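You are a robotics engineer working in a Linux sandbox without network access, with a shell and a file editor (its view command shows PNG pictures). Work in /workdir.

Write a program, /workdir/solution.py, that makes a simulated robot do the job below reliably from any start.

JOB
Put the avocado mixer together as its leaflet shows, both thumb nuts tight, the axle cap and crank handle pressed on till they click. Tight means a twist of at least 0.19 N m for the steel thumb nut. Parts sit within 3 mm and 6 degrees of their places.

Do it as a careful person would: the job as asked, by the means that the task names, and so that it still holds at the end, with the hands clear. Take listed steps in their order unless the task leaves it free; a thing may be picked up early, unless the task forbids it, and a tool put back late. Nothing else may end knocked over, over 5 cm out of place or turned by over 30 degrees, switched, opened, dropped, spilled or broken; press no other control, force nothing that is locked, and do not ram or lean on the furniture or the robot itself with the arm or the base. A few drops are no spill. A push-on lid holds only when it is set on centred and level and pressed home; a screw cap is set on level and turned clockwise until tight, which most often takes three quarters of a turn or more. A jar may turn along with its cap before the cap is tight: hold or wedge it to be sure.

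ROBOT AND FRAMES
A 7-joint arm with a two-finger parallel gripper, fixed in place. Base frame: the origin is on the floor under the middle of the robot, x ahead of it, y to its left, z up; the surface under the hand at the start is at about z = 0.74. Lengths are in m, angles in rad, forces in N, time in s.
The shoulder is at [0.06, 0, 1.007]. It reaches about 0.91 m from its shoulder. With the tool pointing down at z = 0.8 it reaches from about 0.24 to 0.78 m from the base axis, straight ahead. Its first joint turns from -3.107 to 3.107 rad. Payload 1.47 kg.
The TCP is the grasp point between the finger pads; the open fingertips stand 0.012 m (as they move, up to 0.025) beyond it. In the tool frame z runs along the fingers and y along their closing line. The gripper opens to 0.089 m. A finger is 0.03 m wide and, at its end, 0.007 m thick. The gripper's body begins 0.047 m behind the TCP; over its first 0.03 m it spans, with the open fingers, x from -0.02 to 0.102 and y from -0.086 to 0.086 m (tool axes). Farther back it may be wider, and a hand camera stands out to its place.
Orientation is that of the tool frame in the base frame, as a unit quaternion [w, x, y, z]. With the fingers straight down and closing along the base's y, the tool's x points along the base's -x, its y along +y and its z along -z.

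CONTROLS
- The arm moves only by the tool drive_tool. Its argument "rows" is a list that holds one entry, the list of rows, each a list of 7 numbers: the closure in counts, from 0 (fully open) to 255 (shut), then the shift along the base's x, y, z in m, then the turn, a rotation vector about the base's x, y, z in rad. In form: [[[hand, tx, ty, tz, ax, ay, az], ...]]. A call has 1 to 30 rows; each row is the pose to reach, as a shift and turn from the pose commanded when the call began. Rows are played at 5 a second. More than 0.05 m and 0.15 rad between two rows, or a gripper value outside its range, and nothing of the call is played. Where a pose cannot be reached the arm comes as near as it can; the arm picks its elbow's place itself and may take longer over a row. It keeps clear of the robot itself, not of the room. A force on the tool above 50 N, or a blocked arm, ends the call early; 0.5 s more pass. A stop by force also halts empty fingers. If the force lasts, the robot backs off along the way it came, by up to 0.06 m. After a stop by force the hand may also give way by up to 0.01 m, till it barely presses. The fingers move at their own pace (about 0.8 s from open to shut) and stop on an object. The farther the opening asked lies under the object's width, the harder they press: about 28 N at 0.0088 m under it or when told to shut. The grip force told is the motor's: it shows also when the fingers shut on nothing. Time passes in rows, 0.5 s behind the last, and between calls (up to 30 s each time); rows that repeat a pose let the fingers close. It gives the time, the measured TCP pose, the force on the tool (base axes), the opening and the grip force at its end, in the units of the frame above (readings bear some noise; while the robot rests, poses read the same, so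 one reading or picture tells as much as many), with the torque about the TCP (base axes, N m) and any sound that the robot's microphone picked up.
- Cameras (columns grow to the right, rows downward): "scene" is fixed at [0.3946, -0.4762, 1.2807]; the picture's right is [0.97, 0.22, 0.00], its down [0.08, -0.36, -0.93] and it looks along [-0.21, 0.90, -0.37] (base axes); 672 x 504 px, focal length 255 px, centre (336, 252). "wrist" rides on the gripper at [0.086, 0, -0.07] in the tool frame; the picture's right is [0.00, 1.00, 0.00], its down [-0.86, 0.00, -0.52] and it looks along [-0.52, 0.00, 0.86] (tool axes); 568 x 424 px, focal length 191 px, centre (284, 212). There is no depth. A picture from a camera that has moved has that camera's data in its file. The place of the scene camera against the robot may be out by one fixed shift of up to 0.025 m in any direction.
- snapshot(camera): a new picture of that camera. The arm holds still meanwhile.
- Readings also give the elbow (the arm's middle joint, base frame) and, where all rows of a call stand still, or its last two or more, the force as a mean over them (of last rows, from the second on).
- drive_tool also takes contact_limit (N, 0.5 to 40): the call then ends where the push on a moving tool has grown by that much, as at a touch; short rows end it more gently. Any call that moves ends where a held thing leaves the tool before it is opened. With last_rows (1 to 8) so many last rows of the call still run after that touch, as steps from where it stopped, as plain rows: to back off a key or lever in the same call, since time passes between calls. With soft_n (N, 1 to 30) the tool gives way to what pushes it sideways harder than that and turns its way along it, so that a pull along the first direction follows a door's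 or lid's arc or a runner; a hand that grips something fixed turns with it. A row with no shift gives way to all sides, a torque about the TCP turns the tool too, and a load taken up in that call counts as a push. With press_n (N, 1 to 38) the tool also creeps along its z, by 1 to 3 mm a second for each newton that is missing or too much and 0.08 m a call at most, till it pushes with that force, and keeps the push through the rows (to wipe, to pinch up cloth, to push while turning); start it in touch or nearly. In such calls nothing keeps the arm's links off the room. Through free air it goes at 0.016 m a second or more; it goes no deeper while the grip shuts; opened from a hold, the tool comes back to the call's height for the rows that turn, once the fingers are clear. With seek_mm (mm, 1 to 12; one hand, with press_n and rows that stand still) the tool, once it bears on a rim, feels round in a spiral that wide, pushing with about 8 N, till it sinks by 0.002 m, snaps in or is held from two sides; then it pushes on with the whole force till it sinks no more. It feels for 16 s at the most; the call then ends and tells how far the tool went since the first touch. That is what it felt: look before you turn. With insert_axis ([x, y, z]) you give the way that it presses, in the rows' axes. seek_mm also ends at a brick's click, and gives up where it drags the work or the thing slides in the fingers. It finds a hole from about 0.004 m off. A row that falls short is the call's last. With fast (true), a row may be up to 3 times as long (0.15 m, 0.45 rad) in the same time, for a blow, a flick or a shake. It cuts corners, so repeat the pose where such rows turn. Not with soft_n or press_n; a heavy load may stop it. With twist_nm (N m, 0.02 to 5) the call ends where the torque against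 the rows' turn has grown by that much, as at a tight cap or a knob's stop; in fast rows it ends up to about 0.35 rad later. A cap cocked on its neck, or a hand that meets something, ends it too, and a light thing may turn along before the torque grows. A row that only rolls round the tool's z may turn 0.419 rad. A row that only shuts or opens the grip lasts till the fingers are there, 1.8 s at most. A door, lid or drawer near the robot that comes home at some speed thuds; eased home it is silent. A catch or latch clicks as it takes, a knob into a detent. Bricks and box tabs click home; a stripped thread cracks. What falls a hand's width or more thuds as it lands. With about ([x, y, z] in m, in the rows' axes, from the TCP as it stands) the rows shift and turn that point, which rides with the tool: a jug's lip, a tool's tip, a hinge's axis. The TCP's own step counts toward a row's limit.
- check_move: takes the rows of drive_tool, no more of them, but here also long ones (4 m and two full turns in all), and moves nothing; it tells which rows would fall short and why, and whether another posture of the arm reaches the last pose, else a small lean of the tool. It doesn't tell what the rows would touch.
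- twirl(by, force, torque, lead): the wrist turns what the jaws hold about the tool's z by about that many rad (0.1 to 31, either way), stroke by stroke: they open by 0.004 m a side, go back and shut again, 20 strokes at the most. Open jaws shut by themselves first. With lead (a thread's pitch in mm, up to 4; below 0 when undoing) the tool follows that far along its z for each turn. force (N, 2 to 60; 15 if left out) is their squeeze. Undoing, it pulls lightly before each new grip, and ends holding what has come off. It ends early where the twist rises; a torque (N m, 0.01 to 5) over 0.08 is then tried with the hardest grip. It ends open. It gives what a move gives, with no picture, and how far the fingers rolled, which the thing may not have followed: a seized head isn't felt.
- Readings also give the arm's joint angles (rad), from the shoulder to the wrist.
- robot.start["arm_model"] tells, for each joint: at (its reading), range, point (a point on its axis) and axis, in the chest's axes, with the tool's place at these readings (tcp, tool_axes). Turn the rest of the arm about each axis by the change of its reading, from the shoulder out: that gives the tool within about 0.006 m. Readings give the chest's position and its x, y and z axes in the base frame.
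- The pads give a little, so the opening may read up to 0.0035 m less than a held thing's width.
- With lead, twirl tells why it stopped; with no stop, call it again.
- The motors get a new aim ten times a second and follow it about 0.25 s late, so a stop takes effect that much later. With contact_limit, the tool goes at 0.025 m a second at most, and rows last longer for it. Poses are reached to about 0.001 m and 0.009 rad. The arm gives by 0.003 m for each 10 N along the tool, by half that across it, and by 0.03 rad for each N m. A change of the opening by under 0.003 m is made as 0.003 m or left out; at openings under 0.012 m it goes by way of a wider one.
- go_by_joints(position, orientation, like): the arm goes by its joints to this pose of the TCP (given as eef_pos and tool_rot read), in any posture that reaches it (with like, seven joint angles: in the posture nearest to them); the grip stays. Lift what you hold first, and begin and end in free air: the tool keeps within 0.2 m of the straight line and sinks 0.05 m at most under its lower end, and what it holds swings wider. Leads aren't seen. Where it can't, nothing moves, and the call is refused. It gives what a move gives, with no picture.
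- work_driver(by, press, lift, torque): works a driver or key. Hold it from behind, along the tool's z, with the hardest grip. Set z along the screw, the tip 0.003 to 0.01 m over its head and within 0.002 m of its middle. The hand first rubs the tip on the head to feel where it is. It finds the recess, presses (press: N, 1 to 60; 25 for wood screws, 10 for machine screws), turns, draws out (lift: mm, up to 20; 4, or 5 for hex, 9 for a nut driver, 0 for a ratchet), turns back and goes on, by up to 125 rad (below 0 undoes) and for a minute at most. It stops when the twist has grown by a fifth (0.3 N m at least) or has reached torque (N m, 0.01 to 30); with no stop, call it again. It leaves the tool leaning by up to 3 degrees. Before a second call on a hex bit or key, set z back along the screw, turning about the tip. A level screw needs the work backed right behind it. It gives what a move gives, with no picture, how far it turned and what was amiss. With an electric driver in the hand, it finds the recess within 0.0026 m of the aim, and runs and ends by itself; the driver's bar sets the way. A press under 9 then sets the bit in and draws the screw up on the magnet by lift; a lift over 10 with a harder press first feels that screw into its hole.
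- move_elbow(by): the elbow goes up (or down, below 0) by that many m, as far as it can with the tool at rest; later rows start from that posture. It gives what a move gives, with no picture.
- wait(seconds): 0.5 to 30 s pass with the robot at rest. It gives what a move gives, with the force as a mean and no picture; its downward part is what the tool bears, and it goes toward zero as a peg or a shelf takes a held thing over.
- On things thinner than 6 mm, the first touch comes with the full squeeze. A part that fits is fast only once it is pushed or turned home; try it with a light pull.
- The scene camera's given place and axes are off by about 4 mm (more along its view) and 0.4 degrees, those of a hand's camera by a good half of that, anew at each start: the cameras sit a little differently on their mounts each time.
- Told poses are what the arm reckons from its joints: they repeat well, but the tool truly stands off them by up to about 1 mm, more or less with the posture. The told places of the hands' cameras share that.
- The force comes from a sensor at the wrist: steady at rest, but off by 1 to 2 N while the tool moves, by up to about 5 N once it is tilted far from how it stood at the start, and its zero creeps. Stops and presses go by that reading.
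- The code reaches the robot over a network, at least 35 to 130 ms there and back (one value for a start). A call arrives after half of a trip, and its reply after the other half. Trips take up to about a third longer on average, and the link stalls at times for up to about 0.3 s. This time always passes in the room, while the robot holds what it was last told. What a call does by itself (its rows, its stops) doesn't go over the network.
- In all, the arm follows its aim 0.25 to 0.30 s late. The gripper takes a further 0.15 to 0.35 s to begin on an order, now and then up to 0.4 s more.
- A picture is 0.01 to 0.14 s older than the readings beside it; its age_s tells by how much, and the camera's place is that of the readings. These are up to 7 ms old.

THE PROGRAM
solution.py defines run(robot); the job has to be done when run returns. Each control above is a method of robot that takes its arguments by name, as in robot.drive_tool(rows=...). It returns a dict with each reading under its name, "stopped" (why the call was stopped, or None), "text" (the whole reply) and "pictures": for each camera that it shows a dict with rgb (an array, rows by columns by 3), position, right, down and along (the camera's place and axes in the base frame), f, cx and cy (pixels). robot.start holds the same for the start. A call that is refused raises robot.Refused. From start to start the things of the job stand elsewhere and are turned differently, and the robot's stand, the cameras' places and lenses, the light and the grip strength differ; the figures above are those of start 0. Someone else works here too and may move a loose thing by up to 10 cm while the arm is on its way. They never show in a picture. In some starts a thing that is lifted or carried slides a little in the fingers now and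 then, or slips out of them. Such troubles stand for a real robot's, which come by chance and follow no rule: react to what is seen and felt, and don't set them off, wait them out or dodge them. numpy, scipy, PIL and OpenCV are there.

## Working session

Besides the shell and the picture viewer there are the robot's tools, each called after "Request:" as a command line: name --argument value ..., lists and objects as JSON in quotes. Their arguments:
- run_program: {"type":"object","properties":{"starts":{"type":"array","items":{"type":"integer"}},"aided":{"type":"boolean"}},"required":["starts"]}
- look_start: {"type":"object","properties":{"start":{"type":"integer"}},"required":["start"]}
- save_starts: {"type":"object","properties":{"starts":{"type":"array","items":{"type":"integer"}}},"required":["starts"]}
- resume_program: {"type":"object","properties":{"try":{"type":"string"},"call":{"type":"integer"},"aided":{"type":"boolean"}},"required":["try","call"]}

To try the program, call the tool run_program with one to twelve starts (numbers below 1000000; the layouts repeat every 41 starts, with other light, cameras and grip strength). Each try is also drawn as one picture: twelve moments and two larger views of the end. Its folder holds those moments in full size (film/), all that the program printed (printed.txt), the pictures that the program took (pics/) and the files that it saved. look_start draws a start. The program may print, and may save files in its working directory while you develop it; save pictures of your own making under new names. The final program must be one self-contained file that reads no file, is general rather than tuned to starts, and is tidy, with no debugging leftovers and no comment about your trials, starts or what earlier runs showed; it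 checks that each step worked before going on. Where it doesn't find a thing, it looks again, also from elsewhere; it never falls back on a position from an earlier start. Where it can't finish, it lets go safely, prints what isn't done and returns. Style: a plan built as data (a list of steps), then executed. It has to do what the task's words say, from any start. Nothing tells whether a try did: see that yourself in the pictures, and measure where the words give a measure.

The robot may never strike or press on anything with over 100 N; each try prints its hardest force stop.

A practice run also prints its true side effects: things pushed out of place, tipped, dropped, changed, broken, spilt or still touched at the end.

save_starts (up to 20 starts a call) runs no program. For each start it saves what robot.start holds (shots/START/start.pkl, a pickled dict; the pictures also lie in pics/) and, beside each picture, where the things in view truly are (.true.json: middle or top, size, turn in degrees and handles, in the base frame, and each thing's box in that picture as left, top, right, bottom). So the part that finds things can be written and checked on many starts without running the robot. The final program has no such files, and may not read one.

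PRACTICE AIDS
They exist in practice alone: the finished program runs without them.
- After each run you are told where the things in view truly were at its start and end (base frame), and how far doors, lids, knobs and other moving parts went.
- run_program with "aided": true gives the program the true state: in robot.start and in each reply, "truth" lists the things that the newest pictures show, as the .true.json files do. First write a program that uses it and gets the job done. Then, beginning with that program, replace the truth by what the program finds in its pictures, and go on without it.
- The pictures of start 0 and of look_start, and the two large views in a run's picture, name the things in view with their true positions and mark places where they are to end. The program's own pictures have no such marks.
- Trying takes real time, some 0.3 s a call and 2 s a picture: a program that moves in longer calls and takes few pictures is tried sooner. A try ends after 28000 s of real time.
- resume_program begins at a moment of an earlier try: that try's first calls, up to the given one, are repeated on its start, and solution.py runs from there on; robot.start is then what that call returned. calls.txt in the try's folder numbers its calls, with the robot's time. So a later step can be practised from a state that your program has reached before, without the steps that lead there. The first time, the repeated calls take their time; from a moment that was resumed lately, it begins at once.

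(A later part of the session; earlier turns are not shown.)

```bash
cd /workdir/dev; wc -l src/*; cat src/10_base.py src/20_shapes.py src/25_parts.py
```

```text
   119 src/10_base.py
   117 src/20_shapes.py
   147 src/25_parts.py
   196 src/30_vision.py
   194 src/35_finder.py
   191 src/40_arm.py
   124 src/45_relief.py
   101 src/50_bench.py
    44 src/55_pilot.py
   255 src/60_eye.py
   259 src/70_grasp.py
   350 src/80_skills.py
    61 src/90_plan.py
  2158 total
"""Assembles the avocado mixer as its leaflet shows, guided by the hand camera and the wrist's force sensor."""
import functools
import itertools
from dataclasses import dataclass, field

import cv2
import numpy as np
from scipy.spatial.transform import Rotation

MM = 0.001
DEG = np.pi / 180
TABLE = 0.74
SHOULDER = np.array([0.06, 0.0, 1.007])
EX, EY, UP = np.eye(3)


# ---------------------------------------------------------------- geometry

def turn(vector):
    return cv2.Rodrigues(np.asarray(vector, float))[0]


def turn_vector(matrix):
    return Rotation.from_matrix(matrix).as_rotvec()


def unit(vector):
    return vector / max(np.linalg.norm(vector), 1e-12)


def wrap(angle, period=2 * np.pi):
    return (angle + period / 2) % period - period / 2


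def heading(angle):
    return np.array([np.cos(angle), np.sin(angle), 0.0])


def bearing(vector):
    return float(np.arctan2(vector[1], vector[0]))


def azimuth(point):
    return bearing(point - SHOULDER)


def radius(point):
    return float(np.hypot(*(point - SHOULDER)[:2]))


def flat(vector):
    return np.array([vector[0], vector[1], 0.0])


def at_height(point, z):
    return np.array([point[0], point[1], z])


def turn_between(a, b):
    """The smallest rotation that takes direction a to direction b."""
    axis = np.cross(a, b)
    if np.linalg.norm(axis) < 1e-9:
        axis = np.cross(a, EX if abs(a[0]) < 0.9 else EY) * 1e-9
    return turn(unit(axis) * np.arctan2(np.linalg.norm(axis), a @ b))


class Pose:
    """A place p and an orientation R."""

    def __init__(self, p=(0, 0, 0), R=None):
        self.p = np.array(p, float)
        self.R = np.eye(3) if R is None else np.array(R, float)

    def __matmul__(self, other):
        return Pose(self.p + self.R @ other.p, self.R @ other.R)

    def __call__(self, points):
        return np.asarray(points, float) @ self.R.T + self.p

    def inverse(self):
        return Pose(-self.p @ self.R, self.R.T)

    def shifted(self, shift):
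        return Pose(self.p + shift, self.R)

    def turned(self, vector, pivot=None):
        rotation = turn(vector)
        pivot = self.p if pivot is None else pivot
        return Pose(pivot + rotation @ (self.p - pivot), rotation @ self.R)

    def towards(self, other, share):
        return Pose(self.p + share * (other.p - self.p), turn(share * turn_vector(other.R @ self.R.T)) @ self.R)

    def angle_to(self, other):
        return float(np.linalg.norm(turn_vector(other.R @ self.R.T)))

    @property
    def axis(self):
        return self.R[:, 2]

    @property
    def yaw(self):
        return bearing(self.R[:, 0])

    @property
    def tilt(self):
        return float(np.arccos(np.clip(self.R[2, 2], -1, 1)))


def upright(point, yaw=0.0):
    return Pose(point, turn(UP * yaw))


def pointing_down(point, yaw, pitch=0.0):
    """A tool pose with the camera's side towards yaw; a positive pitch raises the camera."""
    side = heading(yaw)
    return Pose(point, np.array([side, np.cross(-UP, side), -UP]).T @ turn(EY * pitch))


# ---------------------------------------------------------------- shapes (sizes in mm)

def circle(r, z, x=0.0, count=24):
    angles = np.arange(count) * 2 * np.pi / count
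    return np.stack([x + r * np.cos(angles), r * np.sin(angles), np.full(count, z)], 1) * MM


def hexagon(across_flats, z):
    """Its flats face along x."""
    return circle(across_flats / np.sqrt(3), z, count=6) @ turn(UP * 30 * DEG).T


def rectangle(x0, x1, y0, y1, z):
    return np.array([[x0, y0, z], [x1, y0, z], [x1, y1, z], [x0, y1, z]]) * MM


@dataclass
class Block:
    """A convex solid between two rings of corners. Edges count with their weight in a fit."""
    low: np.ndarray
    high: np.ndarray
    weight: float = 1.0

    def __post_init__(self):
        self.round = len(self.low) > 8
        normals = np.cross(np.roll(self.low, -1, 0) - self.low, self.high - self.low)
        normals /= np.linalg.norm(normals, axis=1, keepdims=True)
        self.normals = np.vstack([normals, -UP, UP])
        self.offsets = np.r_[(normals * self.low).sum(1), -self.low[0, 2], self.high[0, 2]]

    def hides(self, points, eye, margin):
        """Whether the block, grown by margin, lies between each point and the eye."""
        depth = self.offsets + margin - points @ self.normals.T
        rate = (eye - points) @ self.normals.T
        with np.errstate(divide="ignore", invalid="ignore"):
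            crossing = depth / rate
        enter = np.where(rate < 0, crossing, 0.0).max(1).clip(0)
        leave = np.where(rate > 0, crossing, 1.0).min(1).clip(None, 1)
        return enter < leave

    def distance(self, points):
        """About how far each point lies outside the block."""
        return (points @ self.normals.T - self.offsets).max(1)

    def contour(self, eye):
        """The lines where a round block's wall turns away from the eye."""
        (a, ra), (b, rb) = [(ring.mean(0), np.linalg.norm(ring[0] - ring.mean(0))) for ring in (self.low, self.high)]
        ratio = (ra + (rb - ra) * (eye[2] - a[2]) / (b[2] - a[2])) / max(np.hypot(*(eye - a)[:2]), 1e-6)
        if abs(ratio) >= 1:
            return []
        sides = [heading(bearing(eye - a) + sign * np.arccos(ratio)) for sign in (1, -1)]
        return [(a + ra * side, b + rb * side) for side in sides]


def lathe(*profile, x=0.0, weight=1.0):
    """Round blocks along a profile of (radius, height) points."""
    return [Block(circle(*a, x), circle(*b, x), weight) for a, b in zip(profile, profile[1:]) if b[1] > a[1]]


def box(x0, x1, y0, y1, z0, z1, weight=1.0):
    return [Block(rectangle(x0, x1, y0, y1, z0), rectangle(x0, x1, y0, y1, z1), weight)]


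def hex_bar(across_flats, z0, z1, top=None):
    return [Block(hexagon(across_flats, z0), hexagon(top or across_flats, z1))]


def along_line(a, b, spacing):
    count = max(2, round(np.linalg.norm(b - a) / spacing))
    shares = (np.arange(count)[:, None] + 0.5) / count
    return a + shares * (b - a), np.tile(unit(b - a), (count, 1))


def along_ring(ring, spacing):
    if len(ring) <= 8:
        sides = [along_line(a, b, spacing) for a, b in zip(ring, np.roll(ring, -1, 0))]
        return tuple(np.vstack(column) for column in zip(*sides))
    centre = ring.mean(0)
    r = np.linalg.norm(ring[0] - centre)
    spokes = circle(1000, 0, count=max(16, round(2 * np.pi * r / spacing)))
    return centre + r * spokes, np.cross(UP, spokes)


class Shape:
    """A part as convex blocks, and the rims of its holes."""

    def __init__(self, blocks, rims=(), spacing=1.5):
        self.blocks, self.rims, self.spacing = blocks, list(rims), spacing * MM
        rings = [(rim, 1.5) for rim in rims]
        for block in blocks:
            for ring in (block.low, block.high):
                if not any(ring.shape == known.shape and np.allclose(ring, known) for known, _ in rings):
                    rings.append((ring, block.weight))
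        self.lines = [(*along_ring(ring, self.spacing), weight) for ring, weight in rings]
        self.lines += [(*along_line(a, b, self.spacing), block.weight)
                       for block in blocks if not block.round for a, b in zip(block.low, block.high)]
        self.corners = np.vstack([ring for block in blocks for ring in (block.low, block.high)])
        self.skin = np.vstack([self.corners] + [points[::3] for points, _, _ in self.lines])
        self.height = self.corners[:, 2].max()
        self.peak = self.corners[self.corners[:, 2] == self.height].mean(0)
        self.middle = (self.corners.min(0) + self.corners.max(0)) / 2
        self.size = np.linalg.norm(self.corners - self.middle, axis=1).max()

    def hides(self, points, eye, margin):
        return np.any([block.hides(points, eye, margin) for block in self.blocks], 0)

    def distance(self, points):
        return np.min([block.distance(points) for block in self.blocks], 0)

    def edges(self, eye):
        """Points, tangents and weights of the edges that the eye sees, all in the part's frame."""
        lines = self.lines + [(*along_line(a, b, self.spacing), block.weight)
                              for block in self.blocks if block.round for a, b in block.contour(eye)]
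        points, tangents = (np.vstack([line[i] for line in lines]) for i in (0, 1))
        weights = np.concatenate([np.full(len(line[0]), line[2]) for line in lines])
        seen = (weights > 0) & ~self.hides(points, eye, -0.15 * MM)
        return points[seen], tangents[seen], weights[seen]


# ---------------------------------------------------------------- the parts (sizes in mm, origin under the middle)

POST = 100
RACK = 15
ALL_ROUND, FLATS = tuple(range(0, 360, 15)), tuple(range(0, 360, 60))
GUIDES = ("paddle", "gear deck", "short axle", "crank axle", "crank arm")
ON_TABLE = (3, 3, 0.001, 0.001, 0.001, 1.5)
ROUND, HEX, HALF, FULL = 0.0, 60 * DEG, 180 * DEG, 360 * DEG


@dataclass
class Grip:
    """Where the pads meet a part: along a line through the point at, from one z to another, and so far apart.
    closings lists the directions (deg) in which they may close. wall is the slope (deg) of a thin wall that they pinch.
    All this holds in the part's axes, rolled about x by roll (deg)."""
    span: tuple
    width: float
    closings: tuple = ALL_ROUND
    at: tuple = (0, 0)
    wall: float = 0
    roll: float = 0


@dataclass(eq=False)
class Part:
    """A thing on the table.

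    period: the turn after which it looks the same.
    grips: how it is held for fitting; spare: other grips, to set it upright.
    rests: the (roll, pitch) in deg at which it can lie; unless it comes in a holder, it is picked up from the first.
    levels: the heights besides the table's at which it can lie.
    bulk: the room that it takes, where that is more than its shape shows.
    home: the holder in which it comes, and its place there.
    seat: its place on the stand, once it is there.
    fit: how well its edges agreed with the pictures when it was last measured.
    absent: spots where it was looked for in vain; failed: tool poses in which it was grasped in vain."""
    name: str
    colour: str
    shape: Shape
    period: float
    grips: tuple = ()
    rests: tuple = ((0, 0),)
    spare: tuple = ()
    levels: tuple = (10,)
    bulk: Shape = None
    home: tuple = None
    pose: Pose = None
    seat: Pose = None
    handled: bool = False
    fit: float = 0.0
    last_seen: np.ndarray = None
    absent: list = field(default_factory=list)
    failed: list = field(default_factory=list)

    def __post_init__(self):
        self.bulk = self.bulk or self.shape

    @property
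    def middle(self):
        return self.pose(self.shape.middle)

    @property
    def top(self):
        return self.pose(self.shape.peak)


def stand_shape():
    posts = [lathe((7, 14.4), (7, 112), (4, 112), (4, 180), (2.8, 182), x=x, weight=0.5) for x in (-POST, POST)]
    return Shape(box(-115.3, 115.3, -59.5, 59.5, 0, 14.4) + posts[0] + posts[1], [circle(39.3, 14.4)], 3)


def bar_shape(half_width, height, holes):
    return Shape(box(-114, 114, -half_width, half_width, 0, height), [circle(r, height, x) for x, r in holes], 2)


def bored(blocks, outline, size):
    """A shape with a hole through it along z."""
    return Shape(blocks, [outline(size, 0), outline(size, blocks[-1].high[0, 2] / MM)], 1)


def wheel(r, z0, z1):
    return lathe((r, z0), (r, z1), weight=0.3)


def leaning(*pitches):
    return tuple((0, pitch) for pitch in pitches)


def make_parts():
    sides, ends = (90, 270), (0, 180)
    board = Shape(box(-100, 100, -62, 62, 0, 10), spacing=3)
    pins = [box(x - r, x + r, y - r, y + r, 10, 28)[0]
            for x, y, r in ((58, 33, 3), (-80, -31, 3), (14, -29, 3), (72, -29, 3), (-36, -34, 8), (-32, 27, 3))]
    bowl = Shape(lathe((39, 0), (56, 38), (58, 76)), [circle(55.1, 76)], 3)
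    rim = [Grip((53, 76), 4.5, (angle, angle + 180), 54.3 * heading(angle * DEG)[:2], 3) for angle in ALL_ROUND]
    paddle = Shape(lathe((8.2, 0), (8.2, 58), (4.8, 58), (4.8, 118)) + box(-46, 46, -2.6, 2.6, 46, 50.5)
                   + box(-32, 32, -2.6, 2.6, 1, 5, weight=0.5)
                   + hex_bar(8.66, 118, 137) + hex_bar(8.66, 137, 140, 5.5))
    guard = Shape(lathe((13, 0), (13, 23)), [circle(6.1, 23), circle(6.1, 0), circle(60, 8)])
    deck = bar_shape(22, 12, [(-POST, 4.4), (0, 8.3), (32, 4.2), (64, 4.2), (POST, 4.4)])
    plate = bar_shape(17, 6, [(-POST, 4.4), (32, 4.6), (64, 5.5), (POST, 4.4)])
    bushing = bored(lathe((8, 0), (8, 10), (11, 10), (11, 18)), circle, 5.1)
    short_axle = Shape(lathe((3, 0), (4, 1), (4, 52), (3, 53)), [], 1)
    crank_axle = Shape(lathe((4, 0), (4, 10)) + hex_bar(8.66, 10, 80) + lathe((3, 80), (3, 90), (2.2, 91)), [], 1)
    small = bored(wheel(10.3, 0, 8) + lathe((8, 8), (8, 21)), hexagon, 9.1)
    double = bored(lathe((8, 0), (8, 8)) + wheel(22.3, 8, 16) + wheel(10.3, 16, 26) + lathe((8, 26), (8, 36.5)), circle, 4.1)
    drive = bored(lathe((8, 0), (8, 18)) + wheel(22.3, 18, 26) + lathe((8, 26), (8, 36.5)), hexagon, 9.1)
    sleeve = bored(lathe((8.5, 0), (8.5, 38)), circle, 5.06)
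    nut = bored(lathe((8.9, 0), (8.9, 4.5), (13, 4.5), (13, 13.3)), circle, 4.1)
    crank = Shape(lathe((10, 0), (10, 26)) + box(5, 61.4, -7.4, 7.4, 18.5, 25.3)
                  + lathe((3.9, 25.3), (3.9, 40.5), (2.9, 42), x=52, weight=0.5), [hexagon(9, 26), hexagon(9, 0)], 1)
    handle = Shape(lathe((9.9, 0), (12.8, 34), (8.7, 40)), [circle(4.1, 0)], 1)
    cap = Shape(lathe((9, 0), (9, 12.7), (7.15, 15.4)), [circle(3.1, 0)], 1)
    parts = [
        Part("stand", "green", stand_shape(), HALF, levels=()),
        Part("peg board", "wood", board, HALF, levels=(), bulk=Shape(board.blocks + pins)),
        Part("gear deck", "green", deck, FULL, [Grip((2, 12), 44, sides, (x, 0)) for x in (0, -35, 35)], levels=(RACK,)),
        Part("top plate", "steel", plate, FULL, [Grip((-2, 6), 34, sides, (x, 0)) for x in (0, -35)], levels=(RACK,)),
        Part("bowl", "cream", bowl, ROUND, rim, levels=()),
        Part("splash guard", "green", guard, ROUND, [Grip((10.5, 23), 26)],
             bulk=Shape(guard.blocks + lathe((60, 0), (60, 9)))),
        Part("axle block", "wood", Shape(box(-42, 42, -18, 18, 0, 15), spacing=2), HALF, levels=()),
        Part("paddle", "steel", paddle, HALF, [Grip((120, 137), 8.66, FLATS)], ((92, 0),),
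             home=("peg board", (-32, 27, 10))),
        Part("crank axle", "steel", crank_axle, HEX, [Grip((60, 80), 8.66, FLATS)], leaning(90),
             home=("axle block", (24, 0, 6))),
        Part("short axle", "steel", short_axle, ROUND, [Grip((33, 52), 8)], leaning(90),
             home=("axle block", (-24, 0, 6))),
        Part("double gear", "yellow", double, ROUND, [Grip((27.5, 36.5), 16)], leaning(0, 31, 50, 123, 180),
             [Grip((8, 16), 44.6)]),
        Part("drive gear", "blue", drive, HEX, [Grip((27.5, 36.5), 16)], leaning(0, 30, 53, 143, 180),
             [Grip((18, 26), 44.6)]),
        Part("crank arm", "black", crank, FULL, [Grip((8, 26), 20, sides)],
             ((0, 19), (0, 0), (90, 0), (-90, 0), (180, -17)),
             [Grip((16, 26), 71.4, ends, (25.7, 0)), Grip((-6, 6), 6.8, sides, (28, -21.9), roll=-90)]),
        Part("handle", "brown", handle, ROUND, [Grip((25, 37), 25.6)], leaning(0, 85, 180)),
        Part("cap", "red", cap, ROUND, [Grip((2.5, 12.7), 18)], leaning(0, 90, 180)),
        Part("small gear", "red", small, HEX, [Grip((10, 21), 16)], leaning(0, 95, 180), [Grip((0, 8), 20.6)]),
        Part("bushing", "yellow", bushing, ROUND, [Grip((11.5, 18), 22)], leaning(0, 85, 180), [Grip((10, 18), 22)]),
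        Part("first sleeve", "black", sleeve, ROUND, [Grip((22, 38), 17)], leaning(0, 90)),
        Part("second sleeve", "black", sleeve, ROUND, [Grip((22, 38), 17)], leaning(0, 90)),
        Part("first nut", "steel", nut, ROUND, [Grip((3.5, 13.3), 26)], leaning(0, 90, 180)),
        Part("second nut", "steel", nut, ROUND, [Grip((3.5, 13.3), 26)], leaning(0, 90, 180)),
    ]
    return {part.name: part for part in parts}
```

```bash
cd /workdir/dev; cat src/40_arm.py src/45_relief.py src/50_bench.py src/55_pilot.py
```

```text
# ---------------------------------------------------------------- the arm

class Trouble(Exception):
    """Something did not go as planned; the step may be tried again."""


FULL_OPENING = 88.8 * MM
UPPER_ARM, FOREARM = 0.298, 0.351
ARM_REACH = 0.640
WRIST_RANGE = 2.7
CEILING = 1.15
DOWN_STIFFNESS, SIDE_STIFFNESS = 3300, 6700


def fingertip(opening):
    """How far the fingertips stand beyond the TCP."""
    return np.sqrt(0.054 ** 2 - (opening / 2 - 0.009) ** 2) - 0.0286


def hand_shape(opening):
    """The fingers and the gripper's body in the tool frame."""
    half, tip = opening / 2 / MM, fingertip(opening) / MM
    blocks = box(-28, 28, -53, 53, -155, -47)
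    for side in (1, -1):
        for thickness, z0, z1 in ((7, tip - 15, tip), (15, tip - 50, tip - 15), (46, tip - 85, tip - 42)):
            blocks += box(-15.5, 15.5, *sorted((side * half, side * (half + thickness))), z0, z1)
    return Shape(blocks, spacing=6)


def lean_of(tool):
    """The rotation that leans a tool from straight down, and its yaw before that."""
    lean = turn_between(-UP, tool.axis)
    return lean, bearing(lean.T @ tool.R[:, 0])


def wrist_turn(tool):
    return wrap(lean_of(tool)[1] - azimuth(tool.p))


def wrist_centre(tool):
    return tool.p - 0.247 * tool.axis - 0.076 * lean_of(tool)[0] @ heading(azimuth(tool.p))


def stretch(tool):
    return np.linalg.norm(wrist_centre(tool) - SHOULDER)


def reachable(tool):
    return 0.17 < stretch(tool) < ARM_REACH and abs(wrist_turn(tool)) < WRIST_RANGE


def line(start, goal, step=0.045, swing=0.14):
    count = int(max(1, np.ceil(np.linalg.norm(goal.p - start.p) / step), np.ceil(start.angle_to(goal) / swing)))
    return [start.towards(goal, (i + 1) / count) for i in range(count)]


def arc(start, goal):
    """Poses round the shoulder that keep the last joint within its range."""
    def polar(tool):
        return np.r_[azimuth(tool.p), radius(tool.p), tool.p[2], wrist_turn(tool),
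                     turn_vector(lean_of(tool)[0]) @ turn(UP * azimuth(tool.p))]

    a, b = polar(start), polar(goal)
    change = np.abs(b - a)
    count = int(max(1, np.ceil(np.linalg.norm(change[:3] * (max(a[1], b[1]), 1, 1)) / 0.046),
                    np.ceil((change[0] + change[3] + 1.5 * np.linalg.norm(change[4:])) / 0.14)))
    poses = []
    for az, r, z, roll, *lean in np.linspace(a, b, count + 1)[1:]:
        level = pointing_down(at_height(SHOULDER + r * heading(az), z), az + roll)
        poses.append(level.turned(turn(UP * az) @ lean))
    return poses


def within_reach(tool):
    """The pose, drawn in as far as the reach asks."""
    while stretch(tool) > ARM_REACH and radius(tool.p) > 0.3:
        tool = tool.shifted(-0.004 * heading(azimuth(tool.p)))
    return tool


def climb(tool, height):
    """Poses straight up to that height, as far as the reach allows."""
    count = int(np.ceil(max(0, height - tool.p[2]) / 0.035))
    return [within_reach(Pose(at_height(tool.p, z), tool.R)) for z in np.linspace(tool.p[2], height, count + 1)[1:]]


class Arm:
    """Drives the tool to absolute poses and keeps track of the pose last commanded."""

    def __init__(self, robot):
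        self.robot = robot
        self.closure = self.settled = self.clicks = self.held_width = 0
        self.read(robot.start)
        self.aim = self.here

    def read(self, reply):
        w, x, y, z = reply["tool_rot"]
        self.reply, self.stop = reply, str(reply.get("stopped") or "")
        self.here = Pose(reply["eef_pos"], Rotation.from_quat([x, y, z, w]).as_matrix())
        self.opening = reply["gripper_width"]
        self.force = np.array(reply.get("mean force", reply["wrist_force"]))
        self.torque = np.array(reply["ft_torque"])
        self.clicks += any(sound in str(reply.get("heard")) for sound in ("snap", "click"))
        return reply

    def play(self, poses, **options):
        """Plays poses as rows. Returns whether all of them were reached."""
        for first in range(0, len(poses), 30):
            chunk, start = poses[first:first + 30], self.aim
            rows = [[self.closure, *map(float, pose.p - start.p), *map(float, turn_vector(pose.R @ start.R.T))]
                    for pose in chunk]
            reply = self.read(self.robot.drive_tool(rows=[rows], **options))
            self.aim = chunk[-1]
            ended = bool(self.stop or "short by" in reply["text"] or "press_n" in options)
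            if ended:
                self.aim = self.stopped_at([start, *chunk]) if "row's line" in self.stop else self.here
                self.settled = 0
            self.check_grip()
            if ended:
                return False
        return True

    def check_grip(self):
        if self.held_width and "left the tool" in self.stop:
            self.opening = self.robot.wait(seconds=1.0)["gripper_width"]
        if self.opening < self.held_width - 2.5 * MM:
            self.held_width = 0
            raise Trouble("it slipped out of the fingers")

    def stopped_at(self, path):
        nearest = []
        for a, b in zip(path, path[1:]):
            way = np.r_[b.p - a.p, 0.05 * turn_vector(b.R @ a.R.T)]
            gone = np.r_[self.here.p - a.p, 0.05 * turn_vector(self.here.R @ a.R.T)]
            share = np.clip(gone @ way / max(way @ way, 1e-12), 0, 1)
            nearest.append((np.linalg.norm(gone - share * way), a.towards(b, share)))
        return min(nearest, key=lambda entry: entry[0])[1]

    def follow(self, poses):
        """A move through free air. Its end tells more of the commanded pose, which is in doubt after a stop."""
        if not self.play(poses) and (self.stop or np.linalg.norm(self.here.p - poses[-1].p) > 4 * MM
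                                     or self.here.angle_to(poses[-1]) > 0.05):
            raise Trouble(f"the arm did not get there ({self.stop or 'out of reach'})")
        self.settled += 1
        slack = np.linalg.norm(self.here.p - self.aim.p) > 2 * MM or self.here.angle_to(self.aim) > 0.015
        self.aim = self.aim.towards(self.here, 0.7 if slack else max(0.12, 1 / (self.settled + 1)))

    def move(self, goal):
        self.follow(line(self.aim, goal))

    def touch(self, goal, force, via=()):
        """Goes towards the goal until the push grows by that force. Returns whether it got there."""
        path = [self.aim, *via, goal]
        return self.play([pose for a, b in zip(path, path[1:]) for pose in line(a, b, 5 * MM, 0.05)], contact_limit=force)

    def lift(self, height):
        """Straight up, gently. Returns whether the hand came free."""
        goal = within_reach(self.aim.shifted(UP * height))
        return any(self.touch(goal, 12) or not self.stop for _ in range(3))

    def push(self, force, zero):
        """One step towards pressing down with that force and none to the side."""
        load = self.force - zero
        step = 0.8 * flat(load) / SIDE_STIFFNESS - UP * (force - load[2]) / DOWN_STIFFNESS
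        self.play([self.aim.shifted(step / 2)] + [self.aim.shifted(step)] * 4)

    def order_opening(self, opening):
        """The fingers will go to that opening with the next move."""
        self.closure = int(np.clip(round((89.5 * MM - opening) / (0.353 * MM)), 0, 255))
        self.opening, self.held_width = opening, 0

    def set_opening(self, opening):
        self.order_opening(opening)
        self.play([self.aim])

    def rest(self, seconds=0.5):
        self.read(self.robot.wait(seconds=seconds))
        return self.force

    def unwind(self):
        """Rolls the hand away from the end of the last joint's range."""
        last = self.reply["joint angles"][6]
        if abs(last) > 2:
            self.move(self.aim.turned(UP * np.sign(last)))

    def raise_elbow(self):
        if abs(self.reply["joint angles"][2]) > 0.5:
            try:
                self.read(self.robot.move_elbow(by=0.2))
            except self.robot.Refused:
                pass


# ---------------------------------------------------------------- room for the hand

def disc(r):
    return cv2.getStructuringElement(cv2.MORPH_ELLIPSE, (2 * r + 1, 2 * r + 1))


def box_skin(x0, x1, y0, y1, z0, z1, spacing):
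    """Points all over a box's faces."""
    ticks = [np.linspace(a, b, int(np.ceil(abs(b - a) / spacing)) + 1) for a, b in ((x0, x1), (y0, y1), (z0, z1))]
    points = np.stack(np.meshgrid(*ticks), -1).reshape(-1, 3)
    return points[((points == (x0, y0, z0)) | (points == (x1, y1, z1))).any(1)] * MM


BODY_SKIN = np.vstack([box_skin(-29, 29, -54, 54, -120, -47, 9), box_skin(28, 112, -17, 17, -112, -64, 9),
                       box_skin(-60, -28, -22, 22, -130, -83, 11), box_skin(-40, 40, -40, 40, -290, -120, 16)])


@functools.lru_cache(maxsize=100)
def finger_skin(opening):
    half, tip = opening / 2 / MM, fingertip(opening) / MM
    sections = ((0, 7, tip - 15, tip, 3.8), (0, 15, tip - 50, tip - 15, 5), (0, 32, tip - 62, tip - 45, 8),
                (0, 48, tip - 88, tip - 62, 8))
    return np.vstack([box_skin(-15, 15, side * (half + a), side * (half + b), z0, z1, spacing)
                      for side in (1, -1) for a, b, z0, z1, spacing in sections])


def hand_skin(*openings):
    return np.vstack([BODY_SKIN, *map(finger_skin, openings)])


def forearm_skin(tool):
    """Points under the wrist and the forearm, with the elbow up."""
    wrist = wrist_centre(tool)
    span = min(np.linalg.norm(wrist - SHOULDER), UPPER_ARM + FOREARM)
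    back = unit(SHOULDER - wrist)
    side = unit(np.cross(back, UP))
    bend = np.arccos(np.clip((span ** 2 + FOREARM ** 2 - UPPER_ARM ** 2) / (2 * span * FOREARM), -1, 1))
    spine = wrist + np.arange(-0.03, 0.26, 0.03)[:, None] * (turn(side * bend) @ back)
    return np.vstack([spine + 0.055 * (np.sin(a) * side - np.cos(a) * UP) for a in (-1.2, -0.6, 0, 0.6, 1.2)])


def footprint(corners):
    return cv2.convexHull(WORLD.cells(corners)[:, ::-1])


def distance_to(mask):
    return cv2.distanceTransform(np.uint8(mask == 0), cv2.DIST_L2, 5) * WORLD.step


def covered(things):
    mask = np.zeros((WORLD.side, WORLD.side), np.uint8)
    for shape, pose in things:
        for block in shape.blocks:
            cv2.fillConvexPoly(mask, footprint(pose(np.vstack([block.low, block.high]))), 1)
    return mask


def sky(views, things, levels):
    """For each level, the cells through which some view sees bare table or one of the things."""
    empty = np.zeros((len(levels), WORLD.side, WORLD.side), bool)
    for view in views:
        bare = np.uint8(view.colours["table"] > 128) | cv2.dilate(view.outline(things), disc(2))
        bare = cv2.morphologyEx(bare * view.clear, cv2.MORPH_OPEN, disc(2))
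        near = WORLD.nearness(view) > 0.65 ** -2
        for layer, level in zip(empty, levels):
            layer |= near & (WORLD.project(view, bare, TABLE + level) > 0)
    return empty


def table_top(views):
    """The cells within the outline of the blue table."""
    blue = cv2.morphologyEx(np.uint8(WORLD.shares(views, "table", [TABLE])[0] > 0.5), cv2.MORPH_OPEN, disc(3))
    _, labels, stats, _ = cv2.connectedComponentsWithStats(blue)
    areas = stats[1:, cv2.CC_STAT_AREA]
    top = np.zeros_like(blue)
    if len(areas):
        pieces = np.isin(labels, 1 + np.flatnonzero(areas > 0.1 * areas.max()))
        cv2.fillConvexPoly(top, cv2.convexHull(cv2.findNonZero(np.uint8(pieces))), 1)
    return top > 0


def depth_behind(mask):
    """How far each cell of a mask lies behind the mask's edge, as seen from the robot."""
    half = WORLD.side // 2
    polar = cv2.warpPolar(np.uint8(mask), (half, 1440), (half, half), half, cv2.WARP_FILL_OUTLIERS)
    steps = np.arange(half, dtype=np.float32)
    runs = steps - np.maximum.accumulate(np.where(polar > 0, 0, steps), 1)
    return WORLD.step * cv2.warpPolar(runs, mask.shape, (half, half), half, cv2.WARP_INVERSE_MAP | cv2.WARP_FILL_OUTLIERS)


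def carve(views, things, top):
    """The heights of all that isn't among the things. What hides the table behind it is taken to lean back."""
    levels = np.array([0, 8, 16, 28, 45, 65, 90, 120, 160, 210, 270]) * MM
    heights, solid = np.zeros(top.shape, np.float32), top
    for empty, level in zip(sky(views, things, levels[:-1]), levels[1:]):
        solid = solid & ~empty
        heights[solid] = level
    heights = cv2.morphologyEx(heights, cv2.MORPH_OPEN, disc(1))
    return TABLE + np.minimum(heights, np.maximum(0.065, 1.8 * depth_behind(heights > 0)))


class Relief:
    """The heights of all that stands on the table: of the known things exactly, and of everything grown by two margins."""

    def __init__(self, things, ground):
        self.exact = np.full_like(ground, TABLE)
        tops = [pose(np.vstack([block.low, block.high])) for shape, pose in things for block in shape.blocks]
        for corners in sorted(tops, key=lambda points: points[:, 2].max()):
            cv2.fillConvexPoly(self.exact, footprint(corners), float(corners[:, 2].max()))
        self.near = np.maximum(cv2.dilate(self.exact, disc(2)), ground)
        self.wide = cv2.dilate(self.near, disc(7))
        self.ground = ground

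    @staticmethod
    def depth(layer, points):
        """How far the deepest of the points lies under a layer's top."""
        return float((WORLD.read(layer, points) - points[:, 2]).max())

    def crowding(self, points):
        """Zero for points in the clear, about one for points close to something, ten or more where they hit it."""
        depths = [self.depth(layer, points) / MM for layer in (self.exact, self.ground, self.near, self.wide)]
        return float(np.clip(np.array(depths) / (1, 10, 4, 20), 0, (5, 6, 1.5, 1)) @ (10, 1, 1, 1))


# ---------------------------------------------------------------- what is known of the table

class Bench:
    """The parts with their poses, and the lie of the land round them."""

    def __init__(self):
        self.parts = make_parts()
        self.stand = self.parts["stand"]
        self.top = self.bare = self.searched = np.ones((WORLD.side, WORLD.side), bool)
        self.ground = np.full(self.top.shape, TABLE, np.float32)

    def known(self, *skipped):
        return [part for part in self.parts.values() if part.pose and part not in skipped]

    def bulks(self, *skipped):
        return [(part.bulk, part.pose) for part in self.known(*skipped)]

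    def screens(self, part):
        """The things that may hide some of a part."""
        return [(other.shape, other.pose) for other in self.known(part) if other.name != "bowl"]

    def relief(self, *skipped):
        return Relief(self.bulks(*skipped), self.ground)

    def note_table(self, views):
        """Limits the search for parts to the table top, a little overhang and what can be reached."""
        self.top = table_top(views)
        self.bare = sky(views, [], [0])[0] & self.top
        self.searched = (distance_to(self.top) < 0.03) & (distance_to(self.bare) < 0.075) & WORLD.around(SHOULDER, 0.92)

    def note_ground(self, views):
        """Maps what is no part. Where the table shows neither bare nor under a part, there is at least a low rack."""
        standing = [(shape, pose) for shape, pose in self.bulks() if pose(shape.corners)[:, 2].min() < TABLE + 5 * MM]
        self.bare |= cv2.dilate(covered(standing), disc(4)).astype(bool) & self.top
        self.bare = cv2.morphologyEx(np.uint8(self.bare), cv2.MORPH_CLOSE, disc(2)) > 0
        self.ground = carve(views, self.bulks(), self.top)
        self.ground[self.top & ~self.bare & (self.ground < TABLE + RACK * MM)] = TABLE + RACK * MM

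    def room(self, *skipped):
        """How far each cell lies from anything but bare table."""
        return distance_to(~self.bare | (covered(self.bulks(*skipped)) > 0))

    def clashes(self, part, pose):
        """Whether a part so posed would lie within another thing."""
        points = pose((part.shape.corners[::5] + part.shape.middle) / 2)
        inside = [shape.distance(other.inverse()(points)) < 1 * MM for shape, other in nearby(self.bulks(part), pose.p)]
        return bool(inside) and np.any(inside, 0).mean() > 0.3

    def levels(self, part, centre, reach):
        """The heights at which a part may rest near a point, each with the cells where it may."""
        tops = self.relief(part).exact
        slack = disc(4)
        levels = {TABLE: self.searched & (cv2.erode(tops, slack) == TABLE)}
        for level in TABLE + np.array(part.levels) * MM:
            support = np.abs(tops - level) < 2 * MM if level != TABLE + RACK * MM else ~self.bare & (tops == TABLE)
            levels[level] = self.searched & (cv2.dilate(np.uint8(support), slack) > 0)
        wanted = WORLD.around(centre, reach)
        for spot in part.absent:
            wanted &= ~WORLD.around(spot, max(20 * MM, 0.7 * part.shape.size))
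        return {level: cells & wanted for level, cells in levels.items() if level == TABLE or cells[wanted].any()}

    def search(self, part, views, centre, reach, spots=7):
        """The best (likeness, pose) of a part within reach of a point, clear of the other things."""
        found = matches(part, views, centre, reach, self.levels(part, centre, reach), self.screens(part), spots)
        return next((entry for entry in found if not self.clashes(part, entry[1])), (0, None))

    def over_stand(self, point):
        return self.stand.shape.distance(at_height(self.stand.pose.inverse()(point), 5 * MM)[None])[0] < 0

    def move_stand(self, pose):
        """Notes a new pose of the stand, with all that is fitted to it."""
        shift = pose @ self.stand.pose.inverse()
        for part in self.known():
            if part.seat or part is self.stand:
                part.pose = shift @ part.pose

    def guests(self, holder):
        return [part for part in self.parts.values() if part.home and part.home[0] == holder.name and not part.handled]

    def fill_holder(self, holder, views):
        """Turns a holder the way round in which its parts show in their places, and notes them there."""
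        guests, options = self.guests(holder), []
        for pose in (holder.pose, holder.pose.turned(UP * HALF)):
            places = [upright(pose(np.array(guest.home[1]) * MM), pose.yaw) for guest in guests]
            fits = [agreement(guest.shape, place, best_views(views, place.p, 4), shifts=grid(3 * MM, 1 * MM)).max()
                    for guest, place in zip(guests, places)]
            options.append((sum(fits), pose, places))
        _, holder.pose, places = max(options, key=lambda option: option[0])
        for guest, place in zip(guests, places):
            guest.pose = place

    def find_missing(self, views, centre, reach):
        for part in self.parts.values():
            if part.pose is None and (part.handled or not part.home):
                score, pose = self.search(part, views, centre, reach)
                if score > 0.08:
                    part.pose = pose
                    if self.guests(part):
                        self.fill_holder(part, views)


class Pilot:
    """Takes the hand, and the part in it, over all that stands on the table."""

    def __init__(self, arm, bench):
        self.arm, self.bench = arm, bench
        self.part = self.grasp = self.hold = self.source = None

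    def carry(self, part, grasp=None, hold=None):
        """Notes the part in the fingers, or None, with its grasp and its pose in the tool frame."""
        self.part, self.grasp, self.hold, self.source = part, grasp, hold, part and part.pose
        self.arm.held_width = self.arm.opening if part else 0

    def loaded(self, skin):
        return np.vstack([skin, self.hold(self.part.bulk.skin)]) if self.part else skin

    def clear_height(self, poses):
        relief, skin = self.bench.relief(), self.loaded(hand_skin(self.arm.opening))
        return max(pose.p[2] + relief.depth(relief.wide, np.vstack([pose(skin), forearm_skin(pose)])) for pose in poses) + 12 * MM

    def route(self, goal):
        """The way up to a safe height and round to the goal, and the way down to it."""
        start = self.arm.aim
        height = min(start.p[2], goal.p[2])
        if np.linalg.norm(flat(goal.p - start.p)) > 0.15 and not self.part:
            height = max(height, TABLE + 0.2)
        up, down = [start], [goal]
        for _ in range(2):
            height = min(max(height, self.clear_height([up[-1]] + arc(up[-1], down[-1]))), CEILING)
            up, down = [start] + climb(start, height), [goal] + climb(goal, height)
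        return up[1:] + [within_reach(pose) for pose in arc(up[-1], down[-1])], down[-2::-1]

    def go(self, goal):
        across, down = self.route(goal)
        self.arm.follow(across + down)

    def go_over(self, goal):
        self.arm.follow(self.route(goal)[0])
        self.arm.raise_elbow()

    def descend(self, goal, force):
        """Comes down on the goal until the push grows by that force. Returns whether it got there."""
        return self.arm.touch(goal, force, climb(goal, self.arm.aim.p[2])[::-1])
```

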